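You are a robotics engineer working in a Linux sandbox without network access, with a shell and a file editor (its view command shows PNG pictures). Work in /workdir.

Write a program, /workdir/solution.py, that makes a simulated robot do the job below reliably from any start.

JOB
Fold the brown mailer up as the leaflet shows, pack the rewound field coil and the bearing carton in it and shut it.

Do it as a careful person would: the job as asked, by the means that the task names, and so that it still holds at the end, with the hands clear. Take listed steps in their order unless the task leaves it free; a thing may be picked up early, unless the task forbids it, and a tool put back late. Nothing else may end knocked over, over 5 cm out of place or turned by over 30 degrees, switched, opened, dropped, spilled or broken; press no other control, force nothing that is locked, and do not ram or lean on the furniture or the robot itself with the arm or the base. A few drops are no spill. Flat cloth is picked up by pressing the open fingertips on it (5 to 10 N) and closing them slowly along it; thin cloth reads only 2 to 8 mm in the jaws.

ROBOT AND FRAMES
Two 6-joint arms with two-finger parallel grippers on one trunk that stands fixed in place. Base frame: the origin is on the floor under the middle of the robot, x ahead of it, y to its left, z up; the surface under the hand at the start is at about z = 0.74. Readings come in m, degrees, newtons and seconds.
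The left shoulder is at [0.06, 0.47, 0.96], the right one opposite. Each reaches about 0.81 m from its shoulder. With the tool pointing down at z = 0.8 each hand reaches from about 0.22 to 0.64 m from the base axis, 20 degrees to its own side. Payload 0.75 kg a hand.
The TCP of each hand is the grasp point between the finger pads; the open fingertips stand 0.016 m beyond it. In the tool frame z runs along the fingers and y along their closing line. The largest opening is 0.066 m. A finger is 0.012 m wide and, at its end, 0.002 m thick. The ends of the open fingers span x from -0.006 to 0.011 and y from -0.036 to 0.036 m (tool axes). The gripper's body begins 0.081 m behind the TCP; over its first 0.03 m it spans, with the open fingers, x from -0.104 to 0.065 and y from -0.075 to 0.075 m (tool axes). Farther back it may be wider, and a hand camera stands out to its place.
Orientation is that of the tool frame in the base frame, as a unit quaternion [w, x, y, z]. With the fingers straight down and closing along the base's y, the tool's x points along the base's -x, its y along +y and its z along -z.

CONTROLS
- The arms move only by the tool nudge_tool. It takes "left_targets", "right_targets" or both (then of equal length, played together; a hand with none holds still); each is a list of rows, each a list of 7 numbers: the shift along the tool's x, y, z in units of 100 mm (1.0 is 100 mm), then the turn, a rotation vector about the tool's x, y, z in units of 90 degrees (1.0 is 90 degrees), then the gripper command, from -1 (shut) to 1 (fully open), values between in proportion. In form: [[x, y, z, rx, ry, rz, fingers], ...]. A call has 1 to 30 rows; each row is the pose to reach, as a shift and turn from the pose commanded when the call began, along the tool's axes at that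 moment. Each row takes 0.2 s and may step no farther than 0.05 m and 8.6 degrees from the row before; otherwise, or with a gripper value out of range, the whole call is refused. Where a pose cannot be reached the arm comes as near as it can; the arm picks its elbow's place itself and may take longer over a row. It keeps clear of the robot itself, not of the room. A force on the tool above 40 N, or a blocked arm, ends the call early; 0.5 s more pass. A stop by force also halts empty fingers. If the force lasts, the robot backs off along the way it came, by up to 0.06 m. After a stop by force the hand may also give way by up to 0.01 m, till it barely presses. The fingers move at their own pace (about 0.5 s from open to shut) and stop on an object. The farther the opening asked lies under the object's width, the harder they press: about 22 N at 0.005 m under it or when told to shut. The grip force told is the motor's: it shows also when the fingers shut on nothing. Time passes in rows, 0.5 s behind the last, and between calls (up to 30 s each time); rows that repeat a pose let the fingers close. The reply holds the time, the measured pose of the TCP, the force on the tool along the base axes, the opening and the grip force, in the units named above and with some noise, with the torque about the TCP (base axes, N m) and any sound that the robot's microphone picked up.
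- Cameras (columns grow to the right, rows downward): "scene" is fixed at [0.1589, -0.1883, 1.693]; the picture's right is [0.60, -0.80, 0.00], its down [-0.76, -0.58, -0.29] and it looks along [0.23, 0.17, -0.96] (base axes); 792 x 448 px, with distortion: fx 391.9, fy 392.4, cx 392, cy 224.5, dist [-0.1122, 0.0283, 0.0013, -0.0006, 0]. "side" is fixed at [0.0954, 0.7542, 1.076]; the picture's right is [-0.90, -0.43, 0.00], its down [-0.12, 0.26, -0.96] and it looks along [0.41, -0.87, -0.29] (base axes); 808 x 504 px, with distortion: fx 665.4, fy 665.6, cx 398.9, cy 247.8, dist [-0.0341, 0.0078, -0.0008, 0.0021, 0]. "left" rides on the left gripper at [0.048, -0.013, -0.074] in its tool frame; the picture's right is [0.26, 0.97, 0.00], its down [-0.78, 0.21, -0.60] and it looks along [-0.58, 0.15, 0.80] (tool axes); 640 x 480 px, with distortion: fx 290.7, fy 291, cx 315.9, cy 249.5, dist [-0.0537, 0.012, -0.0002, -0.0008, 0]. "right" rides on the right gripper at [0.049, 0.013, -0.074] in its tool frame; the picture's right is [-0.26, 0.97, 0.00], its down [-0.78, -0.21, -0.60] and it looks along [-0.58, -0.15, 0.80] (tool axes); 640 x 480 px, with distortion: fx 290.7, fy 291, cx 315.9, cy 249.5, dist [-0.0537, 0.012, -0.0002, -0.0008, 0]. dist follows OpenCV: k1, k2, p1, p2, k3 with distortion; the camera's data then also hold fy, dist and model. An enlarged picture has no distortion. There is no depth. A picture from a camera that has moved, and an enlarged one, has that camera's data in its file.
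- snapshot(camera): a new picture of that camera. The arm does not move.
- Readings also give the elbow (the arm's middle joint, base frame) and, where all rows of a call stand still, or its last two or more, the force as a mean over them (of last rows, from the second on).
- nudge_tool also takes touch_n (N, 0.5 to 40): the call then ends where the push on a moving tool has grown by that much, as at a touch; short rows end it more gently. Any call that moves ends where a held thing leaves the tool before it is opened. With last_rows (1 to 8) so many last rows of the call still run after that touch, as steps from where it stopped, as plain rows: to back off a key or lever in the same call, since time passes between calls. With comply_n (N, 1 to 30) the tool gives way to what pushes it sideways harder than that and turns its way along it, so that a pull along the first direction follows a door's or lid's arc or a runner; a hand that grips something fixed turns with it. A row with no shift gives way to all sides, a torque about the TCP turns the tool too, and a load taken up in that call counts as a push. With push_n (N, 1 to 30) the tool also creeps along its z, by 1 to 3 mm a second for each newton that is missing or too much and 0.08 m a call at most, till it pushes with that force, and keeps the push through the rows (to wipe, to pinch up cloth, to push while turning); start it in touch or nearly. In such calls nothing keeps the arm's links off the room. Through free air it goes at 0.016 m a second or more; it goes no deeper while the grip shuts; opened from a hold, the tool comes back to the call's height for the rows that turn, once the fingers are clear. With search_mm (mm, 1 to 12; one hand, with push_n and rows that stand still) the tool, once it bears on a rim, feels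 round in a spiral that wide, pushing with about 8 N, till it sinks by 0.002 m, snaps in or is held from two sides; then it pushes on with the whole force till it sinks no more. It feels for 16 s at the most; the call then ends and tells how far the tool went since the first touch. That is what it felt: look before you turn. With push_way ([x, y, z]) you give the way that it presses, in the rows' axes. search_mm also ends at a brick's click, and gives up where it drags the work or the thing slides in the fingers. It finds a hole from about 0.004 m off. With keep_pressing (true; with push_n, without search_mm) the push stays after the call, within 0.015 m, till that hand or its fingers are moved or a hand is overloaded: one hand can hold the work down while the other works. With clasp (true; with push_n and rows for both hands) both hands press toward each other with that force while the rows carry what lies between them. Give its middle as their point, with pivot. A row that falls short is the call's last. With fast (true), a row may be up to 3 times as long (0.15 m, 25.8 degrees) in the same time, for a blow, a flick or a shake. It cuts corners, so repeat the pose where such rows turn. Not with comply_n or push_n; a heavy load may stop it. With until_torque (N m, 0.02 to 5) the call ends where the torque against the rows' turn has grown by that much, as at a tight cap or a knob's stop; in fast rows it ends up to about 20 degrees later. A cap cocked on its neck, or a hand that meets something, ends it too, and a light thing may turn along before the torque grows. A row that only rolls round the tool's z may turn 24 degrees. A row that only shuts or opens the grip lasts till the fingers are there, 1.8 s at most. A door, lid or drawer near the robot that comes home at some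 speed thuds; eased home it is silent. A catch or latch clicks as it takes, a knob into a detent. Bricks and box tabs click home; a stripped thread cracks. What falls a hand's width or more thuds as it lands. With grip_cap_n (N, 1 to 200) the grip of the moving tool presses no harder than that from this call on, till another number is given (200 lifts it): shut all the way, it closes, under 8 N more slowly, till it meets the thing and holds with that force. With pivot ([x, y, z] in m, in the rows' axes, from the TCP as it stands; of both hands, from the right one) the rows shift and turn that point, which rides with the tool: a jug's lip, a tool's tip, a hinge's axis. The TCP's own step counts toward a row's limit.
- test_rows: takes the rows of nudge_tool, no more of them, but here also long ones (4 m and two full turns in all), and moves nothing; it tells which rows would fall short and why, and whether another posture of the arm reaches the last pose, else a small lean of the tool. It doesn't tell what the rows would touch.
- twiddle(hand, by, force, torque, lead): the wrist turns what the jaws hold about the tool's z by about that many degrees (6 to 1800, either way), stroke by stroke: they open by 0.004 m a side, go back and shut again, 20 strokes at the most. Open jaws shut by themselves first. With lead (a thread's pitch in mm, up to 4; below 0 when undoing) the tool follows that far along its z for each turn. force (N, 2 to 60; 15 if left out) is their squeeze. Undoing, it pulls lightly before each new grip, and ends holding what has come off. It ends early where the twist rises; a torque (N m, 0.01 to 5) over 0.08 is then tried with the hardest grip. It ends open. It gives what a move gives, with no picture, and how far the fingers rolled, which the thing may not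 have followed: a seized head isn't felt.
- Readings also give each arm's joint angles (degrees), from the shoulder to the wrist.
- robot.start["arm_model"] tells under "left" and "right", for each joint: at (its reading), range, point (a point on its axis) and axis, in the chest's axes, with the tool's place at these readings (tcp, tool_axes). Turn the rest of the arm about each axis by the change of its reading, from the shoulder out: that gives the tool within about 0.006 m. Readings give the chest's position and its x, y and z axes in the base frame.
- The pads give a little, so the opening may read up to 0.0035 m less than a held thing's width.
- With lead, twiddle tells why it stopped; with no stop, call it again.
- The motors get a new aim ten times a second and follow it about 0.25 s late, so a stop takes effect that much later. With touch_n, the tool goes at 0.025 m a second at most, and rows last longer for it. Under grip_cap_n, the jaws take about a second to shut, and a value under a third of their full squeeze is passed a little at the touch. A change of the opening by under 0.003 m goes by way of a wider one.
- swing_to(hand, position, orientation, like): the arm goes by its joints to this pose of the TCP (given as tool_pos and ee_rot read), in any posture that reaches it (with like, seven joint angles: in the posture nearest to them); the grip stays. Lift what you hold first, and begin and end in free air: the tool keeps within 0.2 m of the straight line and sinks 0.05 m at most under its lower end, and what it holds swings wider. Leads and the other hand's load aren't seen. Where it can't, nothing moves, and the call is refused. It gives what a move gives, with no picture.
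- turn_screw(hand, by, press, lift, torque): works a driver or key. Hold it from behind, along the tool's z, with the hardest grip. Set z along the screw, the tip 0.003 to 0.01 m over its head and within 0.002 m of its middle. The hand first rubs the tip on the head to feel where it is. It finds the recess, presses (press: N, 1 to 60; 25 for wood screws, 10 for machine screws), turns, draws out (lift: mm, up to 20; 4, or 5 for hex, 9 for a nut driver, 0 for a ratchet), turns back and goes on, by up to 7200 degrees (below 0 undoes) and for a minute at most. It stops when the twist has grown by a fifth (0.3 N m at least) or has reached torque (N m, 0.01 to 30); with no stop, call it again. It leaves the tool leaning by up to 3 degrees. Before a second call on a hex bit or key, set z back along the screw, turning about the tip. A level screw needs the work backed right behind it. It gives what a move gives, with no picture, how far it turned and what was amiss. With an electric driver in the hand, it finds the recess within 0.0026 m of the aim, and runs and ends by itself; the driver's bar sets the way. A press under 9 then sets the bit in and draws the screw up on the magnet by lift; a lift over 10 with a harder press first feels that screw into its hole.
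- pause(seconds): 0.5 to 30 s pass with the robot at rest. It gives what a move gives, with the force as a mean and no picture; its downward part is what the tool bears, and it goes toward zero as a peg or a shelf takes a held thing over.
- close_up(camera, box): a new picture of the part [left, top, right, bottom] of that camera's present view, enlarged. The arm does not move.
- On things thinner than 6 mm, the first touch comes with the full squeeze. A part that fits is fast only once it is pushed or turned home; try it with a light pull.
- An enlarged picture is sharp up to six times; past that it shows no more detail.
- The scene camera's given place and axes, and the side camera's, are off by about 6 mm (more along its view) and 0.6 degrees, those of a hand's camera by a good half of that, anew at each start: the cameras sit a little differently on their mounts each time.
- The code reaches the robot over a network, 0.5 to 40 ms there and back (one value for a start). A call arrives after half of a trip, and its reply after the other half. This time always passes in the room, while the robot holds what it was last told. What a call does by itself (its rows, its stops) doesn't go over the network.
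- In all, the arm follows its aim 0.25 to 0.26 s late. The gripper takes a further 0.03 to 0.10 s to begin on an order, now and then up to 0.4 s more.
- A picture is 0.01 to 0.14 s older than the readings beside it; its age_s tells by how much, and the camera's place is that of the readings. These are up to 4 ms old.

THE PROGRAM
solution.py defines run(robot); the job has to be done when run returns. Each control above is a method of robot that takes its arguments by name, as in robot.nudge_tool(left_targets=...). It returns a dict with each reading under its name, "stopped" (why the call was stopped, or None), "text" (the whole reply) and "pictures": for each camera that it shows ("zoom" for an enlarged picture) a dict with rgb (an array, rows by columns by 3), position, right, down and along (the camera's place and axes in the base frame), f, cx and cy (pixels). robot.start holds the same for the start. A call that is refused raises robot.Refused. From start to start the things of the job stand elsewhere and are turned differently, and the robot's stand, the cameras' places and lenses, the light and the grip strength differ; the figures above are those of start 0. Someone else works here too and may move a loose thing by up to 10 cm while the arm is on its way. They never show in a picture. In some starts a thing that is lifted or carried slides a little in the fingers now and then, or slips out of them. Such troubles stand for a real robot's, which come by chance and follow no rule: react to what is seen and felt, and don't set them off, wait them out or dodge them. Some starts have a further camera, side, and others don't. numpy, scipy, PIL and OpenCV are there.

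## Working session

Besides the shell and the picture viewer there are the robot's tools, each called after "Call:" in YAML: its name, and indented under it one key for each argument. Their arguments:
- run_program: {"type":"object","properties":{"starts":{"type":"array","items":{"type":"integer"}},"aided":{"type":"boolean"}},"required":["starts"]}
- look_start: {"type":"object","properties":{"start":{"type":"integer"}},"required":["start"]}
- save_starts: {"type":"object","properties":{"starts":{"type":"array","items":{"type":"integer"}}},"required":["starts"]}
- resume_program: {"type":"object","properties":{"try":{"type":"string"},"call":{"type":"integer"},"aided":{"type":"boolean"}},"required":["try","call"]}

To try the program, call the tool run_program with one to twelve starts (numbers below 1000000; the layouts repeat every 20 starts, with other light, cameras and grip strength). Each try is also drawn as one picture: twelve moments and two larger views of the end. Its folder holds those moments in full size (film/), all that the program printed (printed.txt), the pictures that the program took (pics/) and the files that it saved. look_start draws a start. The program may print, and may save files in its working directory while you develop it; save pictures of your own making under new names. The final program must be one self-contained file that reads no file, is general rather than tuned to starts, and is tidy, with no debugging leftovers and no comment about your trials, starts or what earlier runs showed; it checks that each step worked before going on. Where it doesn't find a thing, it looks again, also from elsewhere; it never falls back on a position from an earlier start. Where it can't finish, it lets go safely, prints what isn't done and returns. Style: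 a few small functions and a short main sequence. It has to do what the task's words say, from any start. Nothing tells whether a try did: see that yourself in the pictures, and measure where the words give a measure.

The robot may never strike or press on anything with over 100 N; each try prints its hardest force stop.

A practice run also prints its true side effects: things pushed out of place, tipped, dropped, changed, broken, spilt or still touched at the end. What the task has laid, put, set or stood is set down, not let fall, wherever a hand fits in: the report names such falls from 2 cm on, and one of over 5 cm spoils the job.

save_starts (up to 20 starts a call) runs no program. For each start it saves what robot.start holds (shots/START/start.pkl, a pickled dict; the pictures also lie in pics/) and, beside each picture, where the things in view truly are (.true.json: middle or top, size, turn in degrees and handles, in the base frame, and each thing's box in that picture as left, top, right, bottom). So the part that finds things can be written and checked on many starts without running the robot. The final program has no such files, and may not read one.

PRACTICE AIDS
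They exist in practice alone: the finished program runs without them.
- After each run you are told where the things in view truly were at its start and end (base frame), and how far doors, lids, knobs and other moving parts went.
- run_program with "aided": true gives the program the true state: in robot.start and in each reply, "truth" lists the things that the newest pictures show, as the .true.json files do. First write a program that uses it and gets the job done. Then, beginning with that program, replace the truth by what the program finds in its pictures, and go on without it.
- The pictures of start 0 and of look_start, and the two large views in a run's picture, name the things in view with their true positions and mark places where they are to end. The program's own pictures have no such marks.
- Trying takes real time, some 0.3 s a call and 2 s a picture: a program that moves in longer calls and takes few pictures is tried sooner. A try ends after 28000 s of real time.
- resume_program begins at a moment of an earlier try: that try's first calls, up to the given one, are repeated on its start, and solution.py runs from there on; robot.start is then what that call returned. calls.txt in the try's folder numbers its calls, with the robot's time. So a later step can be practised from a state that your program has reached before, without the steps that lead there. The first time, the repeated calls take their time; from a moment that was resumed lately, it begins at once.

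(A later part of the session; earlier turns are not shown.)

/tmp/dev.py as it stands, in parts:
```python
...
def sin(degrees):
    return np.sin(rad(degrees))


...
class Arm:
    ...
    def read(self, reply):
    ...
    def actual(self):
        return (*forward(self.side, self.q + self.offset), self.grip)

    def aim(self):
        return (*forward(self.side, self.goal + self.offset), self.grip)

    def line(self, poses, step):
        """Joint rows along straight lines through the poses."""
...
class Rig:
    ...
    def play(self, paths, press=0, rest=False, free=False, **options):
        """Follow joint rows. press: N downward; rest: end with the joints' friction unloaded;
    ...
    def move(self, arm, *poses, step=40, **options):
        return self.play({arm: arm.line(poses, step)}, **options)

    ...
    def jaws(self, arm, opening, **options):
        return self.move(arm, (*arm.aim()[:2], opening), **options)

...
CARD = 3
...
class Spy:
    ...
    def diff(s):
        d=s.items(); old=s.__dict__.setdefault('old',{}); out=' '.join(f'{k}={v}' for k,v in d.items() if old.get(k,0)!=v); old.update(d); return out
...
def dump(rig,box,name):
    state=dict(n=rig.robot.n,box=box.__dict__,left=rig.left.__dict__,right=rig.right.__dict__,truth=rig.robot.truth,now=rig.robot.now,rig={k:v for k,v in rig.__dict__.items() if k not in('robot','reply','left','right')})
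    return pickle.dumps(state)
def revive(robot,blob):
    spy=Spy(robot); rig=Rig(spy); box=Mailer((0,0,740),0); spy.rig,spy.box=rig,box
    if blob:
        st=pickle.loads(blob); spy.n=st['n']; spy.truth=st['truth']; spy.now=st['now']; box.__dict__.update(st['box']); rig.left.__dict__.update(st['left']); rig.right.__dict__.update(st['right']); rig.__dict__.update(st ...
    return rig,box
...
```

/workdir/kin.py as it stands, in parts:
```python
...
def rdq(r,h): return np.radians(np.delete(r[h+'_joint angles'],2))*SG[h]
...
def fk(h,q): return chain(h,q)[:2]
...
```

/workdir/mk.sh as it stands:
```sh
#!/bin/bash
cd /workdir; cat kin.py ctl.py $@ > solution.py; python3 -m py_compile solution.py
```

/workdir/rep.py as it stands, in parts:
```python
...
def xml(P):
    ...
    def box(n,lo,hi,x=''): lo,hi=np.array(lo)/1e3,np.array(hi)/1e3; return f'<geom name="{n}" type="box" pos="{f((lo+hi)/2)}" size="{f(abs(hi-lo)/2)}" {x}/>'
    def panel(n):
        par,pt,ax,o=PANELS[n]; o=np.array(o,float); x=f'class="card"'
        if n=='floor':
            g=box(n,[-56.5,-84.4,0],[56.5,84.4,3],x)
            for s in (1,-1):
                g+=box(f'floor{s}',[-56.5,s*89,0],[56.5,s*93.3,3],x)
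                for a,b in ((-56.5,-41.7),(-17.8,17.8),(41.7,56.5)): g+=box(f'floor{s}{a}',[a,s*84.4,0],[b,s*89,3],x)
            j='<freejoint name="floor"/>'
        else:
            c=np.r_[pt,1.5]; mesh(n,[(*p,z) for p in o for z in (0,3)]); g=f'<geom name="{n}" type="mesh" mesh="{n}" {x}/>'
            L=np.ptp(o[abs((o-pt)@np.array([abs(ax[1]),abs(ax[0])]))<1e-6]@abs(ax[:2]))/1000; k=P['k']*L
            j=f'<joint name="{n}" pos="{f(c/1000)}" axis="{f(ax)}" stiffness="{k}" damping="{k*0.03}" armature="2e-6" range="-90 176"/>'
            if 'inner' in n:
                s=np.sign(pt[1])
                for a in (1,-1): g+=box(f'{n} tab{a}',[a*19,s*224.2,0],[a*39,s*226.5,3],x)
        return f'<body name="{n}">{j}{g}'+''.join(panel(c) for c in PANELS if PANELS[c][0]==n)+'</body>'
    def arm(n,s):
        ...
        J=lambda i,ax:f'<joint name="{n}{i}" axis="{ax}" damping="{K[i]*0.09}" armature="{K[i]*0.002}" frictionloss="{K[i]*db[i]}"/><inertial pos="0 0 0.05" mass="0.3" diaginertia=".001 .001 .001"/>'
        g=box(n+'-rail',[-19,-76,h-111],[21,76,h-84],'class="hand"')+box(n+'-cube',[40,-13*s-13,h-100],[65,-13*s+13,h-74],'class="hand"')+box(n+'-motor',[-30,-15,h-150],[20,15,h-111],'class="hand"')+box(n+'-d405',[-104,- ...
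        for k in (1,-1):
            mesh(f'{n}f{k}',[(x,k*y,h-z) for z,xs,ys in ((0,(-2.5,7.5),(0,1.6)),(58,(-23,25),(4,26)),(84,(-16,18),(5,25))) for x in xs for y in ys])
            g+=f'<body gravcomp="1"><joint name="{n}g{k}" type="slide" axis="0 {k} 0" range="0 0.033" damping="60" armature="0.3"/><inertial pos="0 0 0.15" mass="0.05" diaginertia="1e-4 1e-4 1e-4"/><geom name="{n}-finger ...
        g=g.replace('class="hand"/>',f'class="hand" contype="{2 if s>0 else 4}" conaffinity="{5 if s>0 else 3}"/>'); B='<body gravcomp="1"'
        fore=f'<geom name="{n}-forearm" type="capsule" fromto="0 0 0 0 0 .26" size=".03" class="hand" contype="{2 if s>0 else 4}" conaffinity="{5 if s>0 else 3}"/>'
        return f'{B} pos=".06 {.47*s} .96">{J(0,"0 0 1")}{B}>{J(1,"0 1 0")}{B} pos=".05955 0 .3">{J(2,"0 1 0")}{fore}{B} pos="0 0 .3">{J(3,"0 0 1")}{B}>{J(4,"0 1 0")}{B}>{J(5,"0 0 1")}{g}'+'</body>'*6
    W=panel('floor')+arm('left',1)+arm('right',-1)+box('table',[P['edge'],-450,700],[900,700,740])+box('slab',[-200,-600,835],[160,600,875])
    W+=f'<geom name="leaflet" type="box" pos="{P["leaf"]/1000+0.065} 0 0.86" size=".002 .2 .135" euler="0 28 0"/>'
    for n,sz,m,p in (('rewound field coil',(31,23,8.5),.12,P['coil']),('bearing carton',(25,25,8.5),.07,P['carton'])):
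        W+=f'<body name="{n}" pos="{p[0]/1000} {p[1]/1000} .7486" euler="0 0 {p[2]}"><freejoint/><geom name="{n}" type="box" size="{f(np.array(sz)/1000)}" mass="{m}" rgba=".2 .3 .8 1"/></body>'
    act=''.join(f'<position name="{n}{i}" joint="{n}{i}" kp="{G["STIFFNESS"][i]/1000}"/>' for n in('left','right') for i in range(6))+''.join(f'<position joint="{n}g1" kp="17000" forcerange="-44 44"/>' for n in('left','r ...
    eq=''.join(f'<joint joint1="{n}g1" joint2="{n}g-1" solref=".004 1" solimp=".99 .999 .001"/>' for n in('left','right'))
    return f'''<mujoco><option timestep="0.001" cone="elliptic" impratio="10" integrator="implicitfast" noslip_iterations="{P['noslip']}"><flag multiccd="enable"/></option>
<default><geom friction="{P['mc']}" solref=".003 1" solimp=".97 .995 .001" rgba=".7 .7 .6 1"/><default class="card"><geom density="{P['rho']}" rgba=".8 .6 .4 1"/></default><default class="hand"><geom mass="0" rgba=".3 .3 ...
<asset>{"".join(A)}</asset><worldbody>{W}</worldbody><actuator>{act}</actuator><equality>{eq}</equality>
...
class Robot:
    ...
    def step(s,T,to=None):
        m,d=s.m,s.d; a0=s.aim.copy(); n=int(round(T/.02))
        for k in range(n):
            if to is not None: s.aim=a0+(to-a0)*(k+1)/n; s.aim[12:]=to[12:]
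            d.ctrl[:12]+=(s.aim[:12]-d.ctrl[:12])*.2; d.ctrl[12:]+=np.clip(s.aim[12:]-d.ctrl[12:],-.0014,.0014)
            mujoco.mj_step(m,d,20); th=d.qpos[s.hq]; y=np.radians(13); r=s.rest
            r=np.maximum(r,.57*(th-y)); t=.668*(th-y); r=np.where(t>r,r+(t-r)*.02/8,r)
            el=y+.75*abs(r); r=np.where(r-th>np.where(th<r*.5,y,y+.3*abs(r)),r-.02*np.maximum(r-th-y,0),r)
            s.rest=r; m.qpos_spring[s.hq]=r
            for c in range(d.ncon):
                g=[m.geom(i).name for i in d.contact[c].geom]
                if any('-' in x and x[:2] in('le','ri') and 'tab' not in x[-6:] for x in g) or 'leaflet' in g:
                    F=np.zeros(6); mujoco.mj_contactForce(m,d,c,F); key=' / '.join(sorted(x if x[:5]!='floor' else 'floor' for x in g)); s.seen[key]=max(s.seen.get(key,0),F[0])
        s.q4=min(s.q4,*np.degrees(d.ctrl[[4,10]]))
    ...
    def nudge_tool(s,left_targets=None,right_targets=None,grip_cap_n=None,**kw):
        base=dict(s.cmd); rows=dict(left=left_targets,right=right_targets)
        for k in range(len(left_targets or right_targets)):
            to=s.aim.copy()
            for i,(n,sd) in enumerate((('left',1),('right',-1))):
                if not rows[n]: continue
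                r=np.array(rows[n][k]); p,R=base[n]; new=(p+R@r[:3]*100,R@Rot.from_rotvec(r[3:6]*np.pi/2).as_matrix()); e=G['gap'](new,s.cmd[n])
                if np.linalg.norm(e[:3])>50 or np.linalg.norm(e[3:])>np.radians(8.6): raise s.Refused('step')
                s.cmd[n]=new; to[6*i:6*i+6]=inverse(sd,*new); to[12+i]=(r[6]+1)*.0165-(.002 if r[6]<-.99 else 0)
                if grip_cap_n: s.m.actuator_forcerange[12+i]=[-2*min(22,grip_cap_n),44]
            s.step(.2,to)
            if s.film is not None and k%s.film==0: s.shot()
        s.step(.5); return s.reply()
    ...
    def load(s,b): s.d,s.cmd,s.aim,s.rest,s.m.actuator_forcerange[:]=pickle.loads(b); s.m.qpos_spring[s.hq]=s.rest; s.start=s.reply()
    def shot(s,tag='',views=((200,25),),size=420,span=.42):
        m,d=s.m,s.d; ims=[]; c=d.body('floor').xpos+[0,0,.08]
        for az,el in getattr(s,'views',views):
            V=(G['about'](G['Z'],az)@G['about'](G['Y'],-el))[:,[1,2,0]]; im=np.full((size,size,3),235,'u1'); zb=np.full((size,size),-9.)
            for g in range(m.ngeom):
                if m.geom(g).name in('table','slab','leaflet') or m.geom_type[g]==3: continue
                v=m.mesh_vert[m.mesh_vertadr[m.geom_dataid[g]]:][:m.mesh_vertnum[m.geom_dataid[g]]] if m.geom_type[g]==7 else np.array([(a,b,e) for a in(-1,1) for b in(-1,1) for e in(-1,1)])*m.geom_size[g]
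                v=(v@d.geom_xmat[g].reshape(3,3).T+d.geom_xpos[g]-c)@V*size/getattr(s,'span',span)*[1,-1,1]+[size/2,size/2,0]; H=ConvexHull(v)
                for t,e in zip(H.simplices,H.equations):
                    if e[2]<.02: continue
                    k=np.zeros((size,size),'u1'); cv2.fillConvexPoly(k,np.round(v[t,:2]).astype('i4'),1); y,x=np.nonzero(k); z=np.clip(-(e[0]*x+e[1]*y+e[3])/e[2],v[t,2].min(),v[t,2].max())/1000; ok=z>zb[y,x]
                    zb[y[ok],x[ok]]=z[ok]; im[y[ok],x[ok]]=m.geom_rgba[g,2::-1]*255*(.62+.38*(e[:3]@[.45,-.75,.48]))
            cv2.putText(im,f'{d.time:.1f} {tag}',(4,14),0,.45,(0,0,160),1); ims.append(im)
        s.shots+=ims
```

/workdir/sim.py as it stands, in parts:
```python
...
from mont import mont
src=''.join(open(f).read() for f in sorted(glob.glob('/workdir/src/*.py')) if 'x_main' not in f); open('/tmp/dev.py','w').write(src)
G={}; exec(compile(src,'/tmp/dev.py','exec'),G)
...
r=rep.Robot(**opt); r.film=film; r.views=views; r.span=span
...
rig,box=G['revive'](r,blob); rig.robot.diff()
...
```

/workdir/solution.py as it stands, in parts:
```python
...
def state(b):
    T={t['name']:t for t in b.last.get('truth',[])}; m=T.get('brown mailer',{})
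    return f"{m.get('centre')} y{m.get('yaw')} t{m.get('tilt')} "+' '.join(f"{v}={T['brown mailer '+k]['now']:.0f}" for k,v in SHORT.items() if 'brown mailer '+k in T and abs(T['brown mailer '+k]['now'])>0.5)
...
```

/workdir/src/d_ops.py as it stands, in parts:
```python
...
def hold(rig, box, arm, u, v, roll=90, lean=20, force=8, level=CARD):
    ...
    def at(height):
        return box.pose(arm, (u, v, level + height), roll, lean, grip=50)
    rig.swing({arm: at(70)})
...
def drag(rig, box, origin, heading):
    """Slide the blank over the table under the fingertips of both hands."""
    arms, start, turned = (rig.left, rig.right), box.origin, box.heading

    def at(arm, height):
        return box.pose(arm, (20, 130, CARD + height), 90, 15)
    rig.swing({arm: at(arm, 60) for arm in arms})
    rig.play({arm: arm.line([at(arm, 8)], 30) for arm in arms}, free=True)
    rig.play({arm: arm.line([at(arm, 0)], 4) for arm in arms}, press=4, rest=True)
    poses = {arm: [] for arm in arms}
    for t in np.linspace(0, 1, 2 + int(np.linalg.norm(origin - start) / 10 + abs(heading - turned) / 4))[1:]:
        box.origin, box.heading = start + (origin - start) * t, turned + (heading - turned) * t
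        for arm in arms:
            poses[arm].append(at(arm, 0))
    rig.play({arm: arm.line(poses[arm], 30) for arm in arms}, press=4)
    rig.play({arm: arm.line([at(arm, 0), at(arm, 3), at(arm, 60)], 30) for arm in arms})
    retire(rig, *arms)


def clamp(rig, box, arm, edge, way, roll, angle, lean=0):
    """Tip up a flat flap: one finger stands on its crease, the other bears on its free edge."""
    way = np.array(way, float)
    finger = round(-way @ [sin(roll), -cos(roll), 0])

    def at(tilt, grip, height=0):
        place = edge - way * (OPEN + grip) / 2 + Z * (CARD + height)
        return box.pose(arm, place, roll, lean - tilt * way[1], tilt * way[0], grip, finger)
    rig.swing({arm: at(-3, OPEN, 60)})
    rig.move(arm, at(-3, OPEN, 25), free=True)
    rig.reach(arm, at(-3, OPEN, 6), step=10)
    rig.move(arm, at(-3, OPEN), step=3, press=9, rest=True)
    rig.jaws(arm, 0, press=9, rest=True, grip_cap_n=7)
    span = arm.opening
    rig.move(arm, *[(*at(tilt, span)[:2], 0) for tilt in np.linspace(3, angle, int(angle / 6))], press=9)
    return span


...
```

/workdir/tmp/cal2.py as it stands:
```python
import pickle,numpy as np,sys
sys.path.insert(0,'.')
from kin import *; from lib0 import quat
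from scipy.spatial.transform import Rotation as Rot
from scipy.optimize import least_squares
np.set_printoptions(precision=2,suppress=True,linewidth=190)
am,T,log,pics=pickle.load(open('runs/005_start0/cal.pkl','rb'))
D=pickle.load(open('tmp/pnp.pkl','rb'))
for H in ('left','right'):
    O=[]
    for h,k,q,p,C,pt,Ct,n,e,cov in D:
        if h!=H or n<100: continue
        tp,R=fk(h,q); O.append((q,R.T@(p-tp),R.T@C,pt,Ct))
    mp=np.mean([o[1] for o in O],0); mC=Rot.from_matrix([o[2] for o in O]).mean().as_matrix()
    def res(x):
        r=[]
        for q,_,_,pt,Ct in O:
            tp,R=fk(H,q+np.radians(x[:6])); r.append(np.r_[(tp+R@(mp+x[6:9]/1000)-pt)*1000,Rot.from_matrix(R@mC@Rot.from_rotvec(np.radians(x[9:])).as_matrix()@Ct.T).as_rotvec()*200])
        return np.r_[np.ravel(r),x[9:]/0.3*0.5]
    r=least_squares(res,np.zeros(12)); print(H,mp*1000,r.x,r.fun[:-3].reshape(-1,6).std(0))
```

```bash
cd /workdir && python3 - <<'E'
s=open('rep.py').read()
s=s.replace("""x=f'class="card"'""","""x=f'class="card" conaffinity="9"'; x1='class="card"'""")
s=s.replace("[56.5,s*93.3,3],x)","[56.5,s*93.3,3],x1)").replace("[b,s*89,3],x)","[b,s*89,3],x1)").replace("[a*39,s*226.5,3],x)","[a*39,s*226.5,3],x1)")
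s=s.replace("""            if 'inner' in n:""","""            if n=='front': g=box(n,[-109.5,-90,0],[-56.5,90,3],x)+box('front l',[-119.5,9,0],[-109.5,90,3],x)+box('front r',[-119.5,-90,0],[-109.5,-9,3],x)
            if 'inner' in n:""")
s=s.replace("[900,700,740])","[900,700,740],'contype=\"8\" conaffinity=\"6\"')").replace('mass="{m}" rgba','mass="{m}" conaffinity="9" rgba')
s=s.replace('timestep="0.001"','timestep="0.002"').replace('solref=".003 1"','solref=".004 1"').replace("mj_step(m,d,20)","mj_step(m,d,10)").replace("for c in range(d.ncon):","for c in range(d.ncon if k%3==2 else 0):")
s=s.replace("k=np.zeros((size,size),'u1'); cv2.fillConvexPoly(k,np.round(v[t,:2]).astype('i4'),1); y,x=np.nonzero(k);","I=np.round(v[t,:2]).astype('i4'); lo=np.clip(I.min(0),0,size-1); hi=np.clip(I.max(0),0,size-1); k=np.zeros((hi-lo+1)[::-1],'u1'); cv2.fillConvexPoly(k,I-lo,1); y,x=np.nonzero(k); y=y+lo[1]; x=x+lo[0];")
s=s.replace("-(.002 if r[6]<-.99 else 0)","-(.0012 if r[6]<-.99 else 0)")
open('rep.py','w').write(s)
s=open('src/d_ops.py').read()
s=s.replace("""    rig.play({arm: arm.line(poses[arm], 30) for arm in arms}, press=4)
    rig.play({arm: arm.line([at(arm, 0), at(arm, 3), at(arm, 60)], 30) for arm in arms})
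""","""    rig.play({arm: arm.line(poses[arm], 30) for arm in arms}, press=3)
    for _ in range(4):
        behind = {arm: (at(arm, 0)[0] - arm.actual()[0]) * [1, 1, 0] for arm in arms}
        if max(map(np.linalg.norm, behind.values())) < 2.5:
            break
        rig.play({arm: arm.line([(arm.aim()[0] + behind[arm], *at(arm, 0)[1:])], 10) for arm in arms}, press=3)
    rig.play({arm: arm.line([at(arm, 0), at(arm, 3), at(arm, 60)], 30) for arm in arms})
""").replace("(20, 130, CARD + height), 90, 15)","(20, 130, CARD + 1 + height), 90, 15)").replace("4) for arm in arms}, press=4","4) for arm in arms}, press=3").replace("level + height), roll","level + 5 * sin(lean) + height), roll")
open('src/d_ops.py','w').write(s)
E
time python3 sim.py warm roll x=349 y=38 a=20 film=6
```

```text
1 t3 L14 tip(350,273,144.9) e(0.1,0.3,0.2) op66.0 R14 tip(350,-232,144.0) e(-0.5,0.0,-0.7) op66.0 | 
2 t5 L4 tip(410,212,94.5) e(-0.3,-0.8,-0.2) op66.0 R4 tip(410,-172,95.4) e(0.2,0.1,0.7) op66.0 | 
3 t6 L5 tip(319,182,174.6) e(-0.5,-0.3,-0.1) op66.0 R5 tip(319,-142,175.1) e(-0.6,0.6,0.4) op66.0 | at=(349,38,1,h20,t0)
4 t8 L4 tip(350,273,144.6) e(0.1,0.2,-0.1) op66.0 R4 tip(351,-233,144.6) e(0.6,-0.8,-0.1) op66.0 | 
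== warm 7s q4>58 at=(349,38,1,h20,t0) 
    
5 t9 L6 tip(19,130,63.4) e(-0.7,0.1,-0.6) op-1.0 R6 tip(20,-129,64.6) e(-0.1,1.0,0.6) op-1.0 | 
6 t10 L3 tip(20,130,12.1) e(-0.4,-0.0,0.1) op-1.0 R3 tip(19,-130,11.9) e(-0.5,0.4,-0.1) op-1.0 | 
7 t11 L3 tip(19,132,4.2) e(-0.8,1.6,0.2) op-1.0 R3 tip(19,-131,4.3) e(-1.3,-0.6,0.3) op-1.0 | lt=1 li=-1 rt=1 ri=-1
8 t13 L7 tip(13,127,4.2) e(-6.8,-3.0,0.2) op-1.0 R7 tip(27,-134,4.3) e(6.8,-3.9,0.3) op-1.0 | rt=0 at=(352,25,1,h11,t0)
9 t14 L1 tip(18,128,4.2) e(-8.1,-5.0,0.2) op-1.0 R1 tip(22,-133,4.4) e(8.9,-6.7,0.4) op-1.0 | ri=0 at=(353,26,1,h9,t0)
10 t15 L1 tip(19,128,4.2) e(-8.8,-7.1,0.2) op-1.0 R1 tip(22,-132,4.2) e(10.5,-9.0,0.2) op-1.0 | rt=1 ri=-1
11 t15 L1 tip(24,133,4.3) e(-4.2,-4.1,0.3) op-1.0 R1 tip(20,-129,4.2) e(10.6,-7.8,0.2) op-1.0 | at=(354,29,1,h8,t0)
12 t16 L1 tip(25,134,4.3) e(0.3,-0.5,0.3) op-1.0 R1 tip(19,-128,4.3) e(9.0,-6.0,0.3) op-1.0 | at=(353,30,1,h8,t0)
13 t17 L4 tip(20,130,63.9) e(0.0,-0.1,-0.1) op-1.0 R4 tip(20,-130,63.9) e(0.3,-0.0,-0.1) op-1.0 | lt=0 li=0 rt=0 ri=0
14 t19 L5 tip(13,243,144.6) e(0.1,0.2,-0.1) op66.0 R5 tip(13,-263,144.6) e(0.2,-0.1,-0.1) op66.0 | 
== drag 11s q4>21 at=(353,30,1,h8,t0) 
    L outer / L-f1 5.3; L outer / L-f-1 5.0; R outer / R-f1 7.4; R outer / R-f-1 7.3
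15 t21 L8 tip(-82,-1,61.6) e(-1.3,-0.5,0.3) op66.0 | 
16 t22 L2 tip(-80,0,26.6) e(0.8,0.0,0.3) op66.0 | 
17 t23 L3 tip(-81,0,7.1) e(0.2,0.4,-0.2) op66.0 | 
18 t24 L3 tip(-82,3,2.2) e(-0.5,2.9,0.9) op66.0 | 
19 t25 L2 tip(-84,3,2.1) e(-2.8,2.4,0.8) op58.5 | at=(349,29,1,h7,t0)
20 t27 L7 tip(-65,15,4.6) e(6.8,14.3,-18.5) op-1.0 | F=10 lfe=-1 rfe=-1 at=(347,35,1,h6,t0)
21 t28 L1 tip(-75,-2,28.3) e(-2.1,-1.6,4.5) op65.9 | F=12 at=(356,25,1,h7,t0)
22 t29 L3 tip(-51,4,114.8) e(0.3,-0.1,0.2) op66.0 | 
== front 10s q4>41 F=12 lfe=-1 rfe=-1 at=(356,25,1,h7,t0) 
    L-f-1 / table 15.0; front l / L-f-1 2.7; floor / L-f1 11.8; front / L-f-1 10.3; front / L-f1 9.6
23 t31 L7 tip(88,97,61.8) e(0.8,0.3,0.5) op66.0 | 
24 t32 L3 tip(88,97,26.2) e(0.1,0.2,-0.0) op66.0 | 
25 t33 L3 tip(87,97,7.0) e(-0.3,0.1,-0.2) op66.0 | 
26 t34 L3 tip(86,99,1.8) e(-1.5,1.8,0.5) op65.6 | 
27 t35 L2 tip(90,99,1.4) e(2.7,2.0,0.1) op53.7 | 
28 t37 L9 tip(68,107,11.2) e(-7.9,9.8,-13.1) op-1.0 | B=4 L=-6 T=1 lw=-1 rw=-1 at=(355,27,0,h7,t0)
== back 8s q4>38 F=12 B=4 L=-6 T=1 lfe=-1 lw=-1 rfe=-1 rw=-1 at=(355,27,0,h7,t0) 
    L-f1 / table 14.9; L back ear / L-f1 12.1; L outer / L-f-1 5.4; L back ear / L-f-1 26.8; floor / L-rail 4.3
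{}Traceback (most recent call last):
  File "/tmp/dev.py", line 482, in s_roll
    def s_roll(rig,box): look(rig,box); raise_back(rig,box); retire(rig,rig.right); look(rig,box)
                                        ~~~~~~~~~~^^^^^^^^^
  File "/tmp/dev.py", line 407, in raise_back
    rig.swing({right: lid_grip(box, right, wall, lid, 200, OPEN, 130)})
    ~~~~~~~~~^^^^^^^^^^^^^^^^^^^^^^^^^^^^^^^^^^^^^^^^^^^^^^^^^^^^^^^^^^
  File "/tmp/dev.py", line 235, in swing
    q = arm.joints(pose)
  File "/tmp/dev.py", line 152, in joints
    raise Trouble(f"a place is out of the {self.name} arm's reach")
Trouble: a place is out of the right arm's reach

real	0m22.365s
user	0m21.546s
sys	0m0.359s
```

```bash
cd /workdir && cat > mk.py <<'E'
"""python3 mk.py first last [try]: dev build; with try, embed that try's checkpoint before `first`"""
import sys,glob,pickle,base64,zlib,os
src=''.join(open(f).read() for f in sorted(glob.glob('/workdir/src/*.py')) if 'x_main' not in f)
G={}; exec(src,G); names=[n for n,_ in G['STEPS']]; a,b=names.index(sys.argv[1]),names.index(sys.argv[2]); blob=None
if a:
    d=glob.glob(f'/workdir/runs/{sys.argv[3]}*')[0]; blob=open(f'{d}/ck_{names[a-1]}.pkl','rb').read(); print('resume',os.path.basename(d),'call',pickle.loads(blob)['n'])
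src+=f'''
BLOB={base64.b64encode(zlib.compress(blob)) if blob else None!r}
def run(robot):
    rig,box=revive(robot,BLOB and zlib.decompress(base64.b64decode(BLOB))); rig.robot.diff()
    try:
        for n,f in STEPS[{a}:{b+1}]:
            f(rig,box); print('==',n,rig.robot.n,rig.robot.state()); open(f'ck_{{n}}.pkl','wb').write(dump(rig,box,n))
    except Exception: print(traceback.format_exc(limit=-3))
    pickle.dump(rig.robot.log,open('log.pkl','wb'))
    print('\\n'*PAD)
PAD=0
'''
open('/workdir/solution.py','w').write(src)
E
rm mk.sh; python3 - <<'E'
s=open('/workdir/src/d_ops.py').read()
s=s.replace("""    rig.jaws(arm, 0, press=9, rest=True, grip_cap_n=7)
    span = arm.opening
    rig.move(arm, *[(*at(tilt, span)[:2], 0) for""","""    rig.jaws(arm, 52, press=9, rest=True, grip_cap_n=6)
    span = arm.opening
    rig.move(arm, *[(*at(tilt, span)[:2], 52) for""")
open('/workdir/src/d_ops.py','w').write(s)
E
python3 mk.py warm roll
```

```text
(no output)
```

Call:
run_program:
  starts: [0]
  aided: true

```text
start 0: the program ran to its end; ended at 43 s after 32 calls; force stops 0; side effects: pk mailer is still touched; pk mailer left side is still touched; picture: runs/016_start0/film.png
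truly, at the start (base frame, m): brown mailer middle [0.349, 0.038, 0.741], turned -70.0 degrees; rewound field coil middle [0.471, -0.202, 0.748], turned -18.0 degrees; brown mailer inside top [0.353, 0.039, 0.743], turned -70.0 degrees; bearing carton middle [0.356, -0.248, 0.748], turned -115.0 degrees; brown mailer right inner wall middle [0.417, -0.144, 0.741], turned to 0.0 degrees (shut 90.0, open 0.0); brown mailer right wall top middle [0.405, -0.112, 0.741], turned to 0.0 degrees (shut 90.0, open 0.0); brown mailer right front ear middle [0.308, -0.1, 0.741], turned to -0.0 degrees (shut 90.0, open 0.0); brown mailer right outer wall middle [0.393, -0.08, 0.741], turned to -0.0 degrees (shut 90.0, open 0.0); brown mailer left outer wall middle [0.306, 0.155, 0.741], turned to -0.0 degrees (shut 90.0, open 0.0); brown mailer left back ear middle [0.391, 0.176, 0.741], turned to 0.0 degrees (shut 90.0, open 0.0); brown mailer left wall top middle [0.294, 0.188, 0.741], turned to 0.0 degrees (shut 90.0, open 0.0); brown mailer back wall middle [0.432, 0.068, 0.741], turned to -0.0 degrees (shut 90.0, open 0.0); brown mailer left front ear middle [0.228, 0.115, 0.741], turned to -0.0 degrees (shut 90.0, open 0.0); brown mailer front wall middle [0.267, 0.007, 0.741], turned to 0.0 degrees (shut 90.0, open 0.0); brown mailer left inner wall middle [0.282, 0.22, 0.741], turned to 0.0 degrees (shut 90.0, open 0.0); brown mailer right back ear middle [0.47, -0.04, 0.741], turned to 0.0 degrees (shut 90.0, open 0.0)
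truly, at the end (base frame, m): brown mailer middle [0.358, 0.025, 0.742], turned -84.0 degrees; rewound field coil middle [0.472, -0.207, 0.748], turned -13.0 degrees; brown mailer inside top [0.362, 0.026, 0.743], turned -84.0 degrees; bearing carton middle [0.356, -0.248, 0.748], turned -115.0 degrees; brown mailer left back ear middle [0.432, 0.149, 0.742], turned to 0.2 degrees (shut 90.0, open 0.0); brown mailer left outer wall middle [0.345, 0.15, 0.742], turned to 0.0 degrees (shut 90.0, open 0.0); brown mailer left wall top middle [0.341, 0.184, 0.742], turned to 0.7 degrees (shut 90.0, open 0.0); brown mailer back wall middle [0.446, 0.035, 0.741], turned to 0.0 degrees (shut 90.0, open 0.0); brown mailer left inner wall middle [0.338, 0.218, 0.742], turned to -0.0 degrees (shut 90.0, open 0.0); brown mailer left lid wing middle [0.521, 0.148, 0.742], turned to 0.0 degrees (shut 90.0, open 0.0); brown mailer left front ear middle [0.26, 0.131, 0.742], turned to 0.1 degrees (shut 90.0, open 0.0); brown mailer lid middle [0.532, 0.044, 0.742], turned to -0.0 degrees (shut 90.0, open 0.0); brown mailer right inner wall middle [0.378, -0.168, 0.742], turned to -0.0 degrees (shut 90.0, open 0.0); brown mailer front wall middle [0.271, 0.016, 0.742], turned to 0.1 degrees (shut 90.0, open 0.0); brown mailer right wall top middle [0.375, -0.134, 0.742], turned to 0.2 degrees (shut 90.0, open 0.0); brown mailer right outer wall middle [0.371, -0.099, 0.742], turned to 0.0 degrees (shut 90.0, open 0.0)
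truly, parts that move: brown mailer right inner wall turns from 90 (shut) to 0 (open) degrees: 0 at the start, 0 to 0 on the way, -0 at the end; brown mailer right wall top turns from 90 (shut) to 0 (open) degrees: 0 at the start, 0 to 0.3 on the way, 0.2 at the end; brown mailer right front ear turns from 90 (shut) to 0 (open) degrees: -0 at the start, -0 to 0.1 on the way, 0.1 at the end; brown mailer right outer wall turns from 90 (shut) to 0 (open) degrees: -0 at the start, -0 to 0.1 on the way, 0 at the end; brown mailer left outer wall turns from 90 (shut) to 0 (open) degrees: -0 at the start, -0.1 to 0.5 on the way, 0 at the end; brown mailer left back ear turns from 90 (shut) to 0 (open) degrees: 0 at the start, 0 to 0.2 on the way, 0.2 at the end; brown mailer left wall top turns from 90 (shut) to 0 (open) degrees: 0 at the start, 0 to 0.9 on the way, 0.7 at the end; brown mailer back wall turns from 90 (shut) to 0 (open) degrees: -0 at the start, -0.1 to -0 on the way, 0 at the end
op0.0 R3 tip(20,-129,15.2) e(0.0,0.9,3.2) op0.0 | 
7 t12 L3 tip(21,131,6.8) e(1.1,1.3,2.8) op0.0 R3 tip(18,-132,5.1) e(-1.5,-1.9,1.1) op0.0 | 
8 t14 L7 tip(13,123,7.6) e(-7.0,-6.5,3.6) op0.0 R7 tip(29,-134,5.1) e(9.2,-4.1,1.1) op0.0 | lt=1 at=(352,22,0,h9,t0)
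9 t15 L2 tip(18,124,7.8) e(-8.7,-12.1,3.7) op0.0 R2 tip(22,-132,5.3) e(10.6,-5.9,1.3) op0.0 | at=(353,23,0,h8,t0)
10 t16 L1 tip(20,125,7.7) e(-9.0,-16.7,3.7) op0.0 R1 tip(21,-131,5.1) e(11.7,-7.1,1.1) op0.0 | at=(354,23,0,h7,t0)
11 t16 L1 tip(25,135,8.1) e(-4.2,-11.4,4.1) op0.0 R1 tip(18,-129,5.1) e(9.9,-6.0,1.1) op0.0 | at=(354,26,0,h6,t0)
12 t17 L1 tip(26,137,7.7) e(1.6,-4.7,3.6) op0.0 R1 tip(18,-129,5.1) e(7.7,-4.9,1.1) op0.0 | at=(353,26,0,h6,t0)
13 t19 L4 tip(19,131,61.8) e(-1.0,1.3,-2.2) op0.0 R4 tip(22,-132,60.8) e(2.1,-2.4,-3.2) op0.0 | at=(354,25,1,h6,t0)
14 t20 L5 tip(14,243,145.5) e(1.3,0.6,0.8) op65.9 R5 tip(15,-262,143.8) e(2.5,0.8,-0.9) op65.7 | 
== drag 14 lt=1 at=(354,25,1,h6,t0)
15 t22 L8 tip(-82,0,59.7) e(-1.3,0.1,-1.6) op65.9 | 
16 t23 L2 tip(-80,-0,25.1) e(0.8,-0.3,-1.2) op65.9 | 
17 t24 L3 tip(-80,1,7.2) e(0.8,1.0,-0.1) op65.9 | 
18 t26 L2 tip(-81,1,6.7) e(0.3,0.6,-0.6) op65.9 | 
19 t26 L2 tip(-81,1,6.9) e(0.3,0.7,-0.4) op65.9 | 
20 t27 L2 tip(-81,1,6.7) e(-0.1,0.8,-0.5) op65.9 | 
21 t28 L3 tip(-81,1,6.0) e(0.1,1.1,4.7) op65.8 | 
22 t29 L2 tip(-86,1,5.5) e(-4.5,1.1,4.2) op56.9 | 
23 t31 L7 tip(-77,-5,29.0) e(-5.7,-5.7,6.7) op48.7 | at=(355,27,1,h6,t0)
24 t33 L1 tip(-80,-7,36.2) e(-7.1,-6.5,13.0) op62.9 | 
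25 t34 L3 tip(-52,4,108.5) e(-0.1,-0.6,-5.7) op66.0 | at=(356,28,1,h6,t0)
== front 25 lt=1 at=(356,28,1,h6,t0)
26 t36 L7 tip(87,97,56.8) e(-0.2,-0.1,-4.4) op66.0 | 
27 t37 L3 tip(89,97,27.7) e(0.9,0.2,1.5) op66.0 | 
28 t38 L3 tip(88,98,7.5) e(-0.0,0.8,0.3) op66.0 | 
29 t39 L2 tip(88,97,7.8) e(0.4,-0.3,0.5) op66.0 | 
30 t40 L3 tip(88,97,5.0) e(-0.2,-0.1,3.8) op66.0 | 
31 t41 L2 tip(87,97,5.0) e(-0.4,-0.2,3.8) op65.4 | 
32 t43 L9 tip(76,111,21.7) e(2.5,13.5,-7.5) op50.5 | at=(358,25,1,h6,t0)
== back 32 lt=1 at=(358,25,1,h6,t0)
Traceback (most recent call last):
  File "solution.py", line 407, in raise_back
    rig.swing({right: lid_grip(box, right, wall, lid, 200, OPEN, 130)})
    ~~~~~~~~~^^^^^^^^^^^^^^^^^^^^^^^^^^^^^^^^^^^^^^^^^^^^^^^^^^^^^^^^^^
  File "solution.py", line 235, in swing
    q = arm.joints(pose)
  File "solution.py", line 152, in joints
    raise Trouble(f"a place is out of the {self.name} arm's reach")
<run_path>.Trouble: a place is out of the right arm's reach
```

```bash
cd /workdir && head -8 runs/016_start0/printed.txt; head -12 runs/012_start0/printed.txt | cut -c1-200; head -6 runs/014_start0/printed.txt | cut -c1-200; python3 tmp/cal2.py; python3 - <<'E'
import pickle,numpy as np
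np.set_printoptions(precision=1,suppress=True,linewidth=190)
D=pickle.load(open('/workdir/tmp/pnp.pkl','rb'))
for h,k,q,p,C,pt,Ct,n,e,cov in D:
    if h=='left': print(np.degrees(q),pt*1000,n)
L=pickle.load(open('/workdir/runs/016_start0/log.pkl','rb'))
for n,k,kw,r in L:
    if n in (6,7,8,20,21,22,23,29,30,31,32): print(n,r['left_contact_force'],r['left_torque'],r['right_contact_force'],r['left_grip_force'])
E
```

```text
1 t4 L14 tip(349,272,143.3) e(-1.2,-0.4,-1.4) op65.8 R14 tip(351,-232,143.5) e(0.6,0.5,-1.2) op66.1 | 
2 t5 L4 tip(410,213,95.7) e(0.3,0.4,1.0) op65.8 R4 tip(411,-175,92.3) e(0.7,-1.9,-2.4) op66.1 | 
3 t6 L5 tip(320,184,174.8) e(-0.3,1.1,0.0) op65.8 R5 tip(316,-142,175.0) e(-4.1,0.6,0.3) op66.1 | 
4 t8 L4 tip(348,273,144.5) e(-1.7,0.8,-0.2) op65.8 R4 tip(350,-232,144.3) e(0.2,0.4,-0.4) op66.1 | 
== warm 4 at=(349,38,0,h20,t0)
5 t10 L6 tip(18,129,63.7) e(-2.1,-0.6,-0.3) op0.0 R6 tip(20,-129,65.4) e(-0.5,1.1,1.4) op0.0 | 
6 t11 L3 tip(21,129,12.8) e(0.9,-1.1,0.8) op0.0 R3 tip(20,-129,15.2) e(0.0,0.9,3.2) op0.0 | 
7 t12 L3 tip(21,131,6.8) e(1.1,1.3,2.8) op0.0 R3 tip(18,-132,5.1) e(-1.5,-1.9,1.1) op0.0 | 
above t18.6 e[-0.7 -0.4  0.2] [81.3 84.8  8.1] [ 81.2 145.4   5. ] F[-1.  1. -3.] op60.7 g0.0 [0.349, 0.038, 0.741] y-70.0 t0 
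down t20.0 e[-0.8  0.4  0.8] [81.  85.3  3.7] [ 81.4 146.6   0.8] F[ 1. -2. 15.] op61.4 g1.1 [0.349, 0.037, 0.742] y-70.0 t0 
shut t20.9 e[-0.7  1.1  0.7] [81.2 87.1  3.5] [ 81.5 146.3   0.7] F[-1.  3. 18.] op59.2 g6.2 [0.349, 0.038, 0.742] y-70.0 t0 
rot 20 t22.3 e[-0.9 -0.9 -0.3] [80.8 87.4  3.8] [ 81.2 138.   21.7] F[-4. 10. 17.] op53.7 g7.0 [0.349, 0.039, 0.742] y-70.0 t0 lbe=24
rot 35 t23.7 e[-0.6 -0.5 -1. ] [81.  87.8  4.2] [ 81.3 131.1  33.8] F[-2.  6. 18.] op52.5 g6.5 [0.349, 0.039, 0.742] y-70.0 t0 lbe=39
open t25.0 e[0.1 0.1 2.7] [81.9 84.   4.1] [ 82.3 136.6  41.2] F[-6. 15. 10.] op64.4 g0.1 [0.351, 0.036, 0.742] y-70.0 t0 lbe=15
off t26.4 e[-2.2 -0.4 -5.4] [ 79.6 112.8  55.6] [ 80.  166.7  93.6] F[  5. -12.  -5.] op66.0 g0.1 [0.35, 0.037, 0.742] y-70.0 t0 lbe=15
off t28.1 e[-0.4  0.5  0.2] [ 81.6 128.9  97.5] [ 81.7 194.9  97.3] F[  5. -10.  -3.] op66.0 g0.1 [0.35, 0.037, 0.742] y-70.0 t0 lbe=15
above t37.1 e[ 0.   1.9 -0.7] [-81.9  87.1   7.2] [-82.  147.8   4.3] F[-0. -8. -5.] op60.8 g0.1 [0.35, 0.037, 0.742] y-70.0 t0 lbe=15
down t38.5 e[-0.   2.4  1.1] [-82.   87.2   3.9] [-82.1 148.6   1. ] F[-0.  6.  8.] op61.5 g0.7 [0.35, 0.037, 0.742] y-70.0 t0 lbe=15
shut t39.4 e[-0.1  1.4  1.1] [-82.1  89.8   3.8] [-82.1 144.1   1.2] F[-1.  4.  5.] op54.4 g1.6 [0.349, 0.038, 0.742] y-70.0 t0 lbe=15
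rot 20 t41.1 e[0.  0.6 0.5] [-82.   90.2   4.1] [-81.8 138.7  21.6] F[-1. 10.  9.] op51.5 g3.9 [0.35, 0.037, 0.742] y-70.0 t0 lfe=23 lbe=15
rot t22.0 e[-1.2  0.  -0.7] [80.4 88.7  4.2] [ 80.6 128.7  36.7] F[-4. 12. 21.] op51.5 g5.5 [0.349, 0.039, 0.742] y-70.0 t0 lbe=44
open t22.7 e[-0.1  0.9  3.5] [81.7 85.4  4.2] [ 82.1 134.2  45.5] F[-4. 10. 11.] op63.9 g0.0 [0.35, 0.036, 0.742] y-70.0 t0 lbe=16
105 0 peak 103.0 103.0 rest 51.3 51.3 0.0 [0.353, 0.041, 0.741] y-71.0 t0 lbe=51
105 0 peak 103.6 103.6 rest 54.1 54.1 0.0 [0.353, 0.041, 0.741] y-71.0 t0 lbe=54
105 10 peak 102.7 103.8 rest 60.3 60.3 7.6 [0.353, 0.041, 0.741] y-71.0 t0 lbe=60
105 30 peak 103.7 106.3 rest 62.3 62.3 21.3 [0.353, 0.042, 0.741] y-71.0 t0 lbe=62
[-56.5  18.  108.8  -0.   53.1 -58.6] [221.4 130.3 917.5] 195
[-53.7  29.8  93.9  -0.   56.2 -38.3] [272.9 108.4 893.2] 142
[ -53.7   23.5  101.4   -0.    55.7 -104.2] [278.4  81.4 910.2] 148
[-55.   34.9  80.3  -0.1  64.5 -45.8] [287.3  61.7 913.2] 177
[-39.3  10.  114.5 -30.7  48.4 -69.7] [292.9 146.3 976.3] 231
[-53.4  18.3 100.5 -15.3  38.9 -88.3] [279.7  40.8 976.2] 281
[-30.1  24.  106.8 -53.8  61.4  -0.8] [312.7 182.6 942. ] 251
[-34.5  35.8  95.8 -53.1  62.6 -86.1] [376.9  94.5 901.2] 122
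[-52.   16.8 118.5  -4.9   2.5 -87.9] [286.2  78.2 927.5] 188
[-52.   16.8 118.5  -3.8   2.5 -88.5] [285.6  78.3 927.3] 183
[ -64.    23.5  106.4   -3.9   35.6 -133.4] [230.1  18.3 905.8] 175
[-52.6  17.5 117.1  -9.8  33.    2.7] [243.9 180.6 882.6] 255
[-54.6  16.  111.2  -7.9  40.5 -39.9] [230.2 127.5 921.2] 240
[-55.6  13.2 112.8  -6.9  40.9 -43.4] [220.9 129.  932.8] 259
[-48.9  21.4 104.2  -9.5  41.5  -8.7] [287.4 147.3 908.9] 214
[-57.4   7.  133.2  60.8  10.3 -58.6] [238.4 201.3 887.3] 238
[-45.8  16.  116.4 -56.2  19.4 -64.4] [313.2  85.6 956.9] 238
[ -76.7   28.5  110.3   86.3   40.4 -102. ] [212.4  60.1 854.2] 199
[ -48.1   29.5  114.3 -128.6   31.1   -1.5] [311.   46.2 924.9] 140
[ -39.8   26.5  128.  -126.    51.8   55.7] [256.5 131.2 899.5] 212
[ -50.5   10.5  133.6 -142.     8.5   21.6] [262.2 122.2 931.3] 248
[-65.6  20.6 112.1  -3.7  32.8 -67.5] [170.5  73.6 890.2] 251
6 [1.0, -1.5, 4.4] [0.16, 0.18, -0.06] [1.4, 2.0, 3.2] 16.0
7 [-4.5, 7.2, 8.8] [-0.06, -0.17, 0.06] [-3.6, -2.8, 5.7] 16.6
8 [-11.3, 6.3, 19.7] [0.14, -0.05, 0.1] [7.6, 4.2, 0.6] 16.5
20 [4.7, -9.1, -4.5] [0.26, 0.08, -0.03] [5.3, 4.4, -3.2] 0.0
21 [-3.6, 8.1, 16.5] [0.06, 0.43, -0.14] [5.5, 4.1, -2.2] 0.0
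22 [-4.0, 5.8, 19.9] [0.08, 0.53, -0.28] [5.1, 3.5, -2.7] 1.1
23 [-7.5, 1.0, 22.7] [-0.01, -0.47, -0.06] [5.6, 3.6, -2.1] 0.0
29 [-7.3, 6.5, 3.5] [0.12, 0.0, -0.01] [3.7, 2.9, -1.8] 0.0
30 [-2.3, 2.1, 15.4] [-0.06, 0.51, -0.04] [3.2, 2.5, -1.7] 0.1
31 [0.4, -1.2, 15.1] [0.06, 0.41, -0.14] [2.9, 2.8, -2.4] 5.4
32 [1.8, -0.3, 13.1] [-0.04, 0.17, -0.05] [2.5, 3.2, -1.6] 0.0Traceback (most recent call last):
  File "/workdir/tmp/cal2.py", line 3, in <module>
    from kin import *; from lib0 import quat
                       ^^^^^^^^^^^^^^^^^^^^^
ModuleNotFoundError: No module named 'lib0'
```

View /workdir/runs/016_start0/film.png

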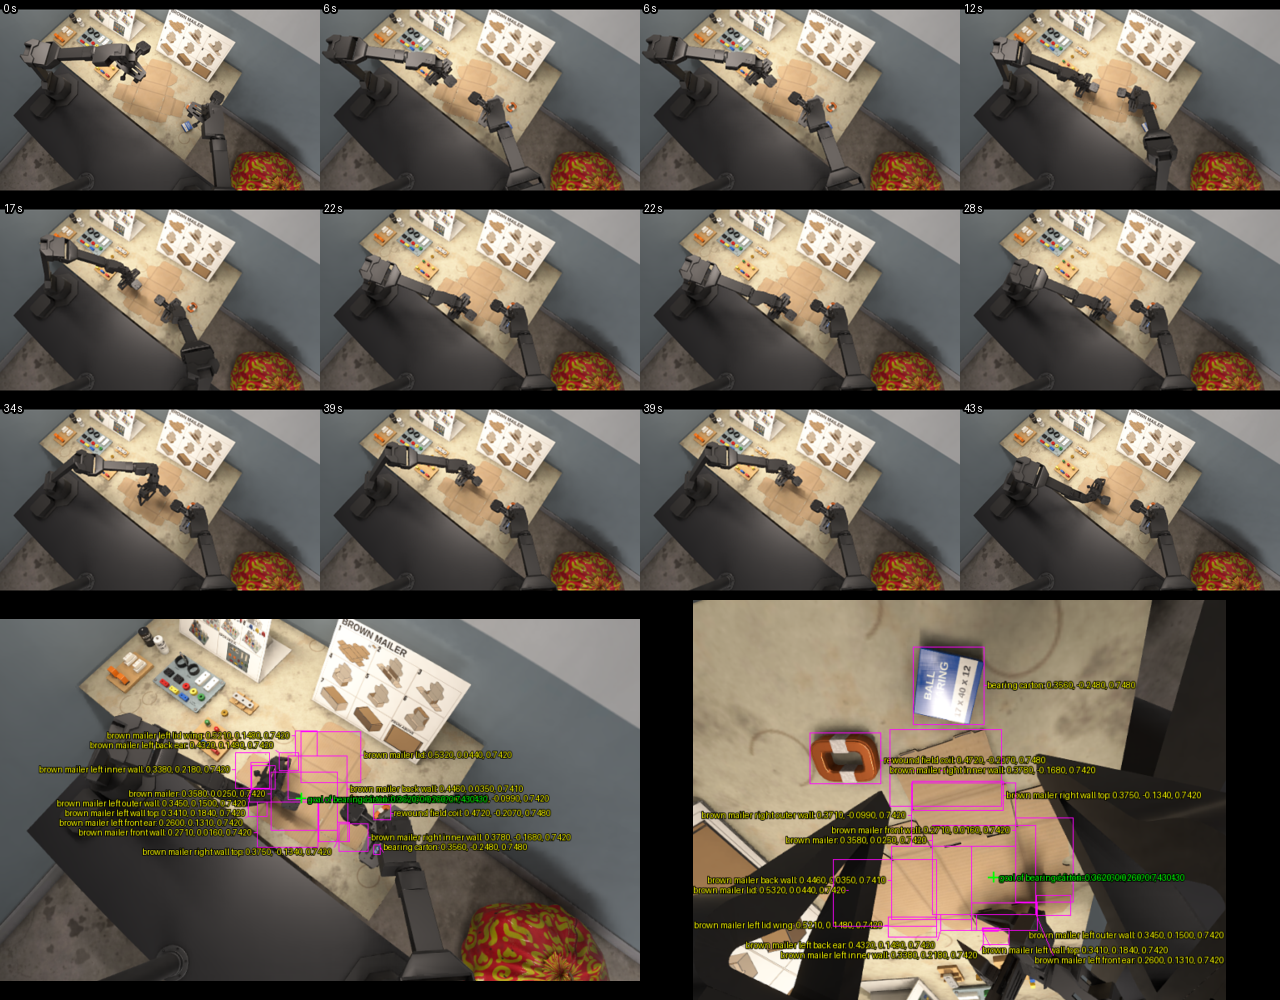

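```bash
cd /workdir && cat kin.py; python3 - <<'E'
import pickle,numpy as np,sys
sys.path+=['.','old']
from kin import *
G={}; exec(open('/workdir/src/a_arm.py').read(),G)
np.set_printoptions(precision=2,suppress=True,linewidth=190)
off=np.radians([-1.6,0.51,-0.66,3.6,-0.21,1.78])
def show(r):
    a=G['Arm']('left',r); a.offset=off; p,R,_=a.actual(); p2,R2=fk('left',rdq(r,'left')+off)
    print(np.degrees(a.q),p,p2*1000,[ (p+R@(G['TIP']+[0,f*a.opening/2,0]))[2].round(1)-740 for f in(-1,1)],r['left_contact_force'],np.array(r['left_tool_pos'])*1000)
for n,k,kw,r in pickle.load(open('/workdir/runs/016_start0/log.pkl','rb')):
    if n in (7,21,30): show(r)
print()
for run in ('012','013','014','011'):
  for r in pickle.load(open(f'/workdir/runs/{run}_start0/log.pkl','rb')):
    if r['left_contact_force'][2]>10: show(r); break
E
```

```text
import numpy as np
def rz(a): c,s=np.cos(a),np.sin(a); return np.array([[c,-s,0],[s,c,0],[0,0,1]])
def ry(a): c,s=np.cos(a),np.sin(a); return np.array([[c,0,s],[0,1,0],[-s,0,c]])
def rx(a): c,s=np.cos(a),np.sin(a); return np.array([[1,0,0],[0,c,-s],[0,s,c]])
SH={'left':np.array([0.06,0.47,0.96]),'right':np.array([0.06,-0.47,0.96])}
SG={'left':np.array([-1,1,1,-1,1,-1]),'right':np.ones(6)}
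UP=np.array([0.05955,0,0.3]); FORE=0.3; HAND=0.1998
def rdq(r,h): return np.radians(np.delete(r[h+'_joint angles'],2))*SG[h]
def chain(h,q):
    R0=rz(q[0]); R1=R0@ry(q[1]); e=SH[h]+R1@UP; R2=R1@ry(q[2]); w=e+R2[:,2]*FORE
    R3=R2@rz(q[3]); R4=R3@ry(q[4]); R=R4@rz(q[5])
    return w+R[:,2]*HAND,R,np.array([SH[h],SH[h],e,w,w,w]),np.array([R0[:,2],R0[:,1],R0[:,1],R2[:,2],R3[:,1],R[:,2]])
def fk(h,q): return chain(h,q)[:2]
def jac(h,q):
    p,R,o,a=chain(h,q); return np.vstack([np.cross(a,p-o).T,a.T])
def ik(h,p,R,near=None):
    w=p-R[:,2]*HAND-SH[h]; q0=np.arctan2(w[1],w[0]); r=np.hypot(w[0],w[1]); d=np.hypot(r,w[2]); L=np.linalg.norm(UP); o=np.arctan2(UP[0],UP[2])
    c=np.clip((d*d-L*L-FORE**2)/(2*L*FORE),-1,1); e=np.arccos(c)
    q1=np.arctan2(r,w[2])-np.arctan2(FORE*np.sin(e),L+FORE*c)-o; q2=e+o
    W=(rz(q0)@ry(q1+q2)).T@R
    q4=np.arccos(np.clip(W[2,2],-1,1)); q3=np.arctan2(W[1,2],W[0,2]); q5=np.arctan2(W[2,1],-W[2,0])
    a=np.array([q0,q1,q2,q3,q4,q5]); b=np.array([q0,q1,q2,q3+np.pi,-q4,q5+np.pi])
    if near is None: near=np.array([q0,q1,q2,0,1,0])
    C=[near+(x-near+np.pi)%(2*np.pi)-np.pi for x in (a,b)]
    return min(C,key=lambda x:np.abs(x-near).sum())
[-45.82  25.79 120.23 -16.5   21.17  38.91] [319.97 163.49 760.67] [319.65 164.03 760.34] [np.float64(5.2000000000000455), np.float64(5.2000000000000455)] [-4.5, 7.2, 8.8] [323.1 169.8 762.2]
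[-64.87  40.4   89.09   0.02  42.    18.91] [269.09  10.82 760.36] [268.79  10.78 760.29] [np.float64(1.7000000000000455), np.float64(8.200000000000045)] [-3.6, 8.1, 16.5] [272.8  16.5 761.5]
[-41.33  46.76  75.99  -2.52  59.32  44.19] [433.82 126.65 758.51] [433.96 126.99 758.11] [np.float64(3.6000000000000227), np.float64(3.0)] [-2.3, 2.1, 15.4] [433.8 131.1 760.4]

[-39.66  34.59 101.09  -5.69  42.3  -61.51] [387.32 176.32 757.53] [387.04 176.15 757.44] [np.float64(3.7000000000000455), np.float64(0.7999999999999545)] [1.6, -1.8, 15.3] [387.5 181.2 759.3]
[-39.66  34.54 101.27  -5.58  42.37 -61.6 ] [386.49 177.4  757.26] [386.11 177.27 757.42] [np.float64(3.2999999999999545), np.float64(0.6000000000000227)] [-1.0, 0.5, 15.7] [386.7 182.2 758.9]
[-39.72  34.43 101.5   -5.31  42.19 -62.  ] [386.13 177.97 757.25] [386.27 178.09 757.44] [np.float64(3.2999999999999545), np.float64(0.6000000000000227)] [-2.9, 2.1, 17.2] [386.2 182.8 758.9]
```

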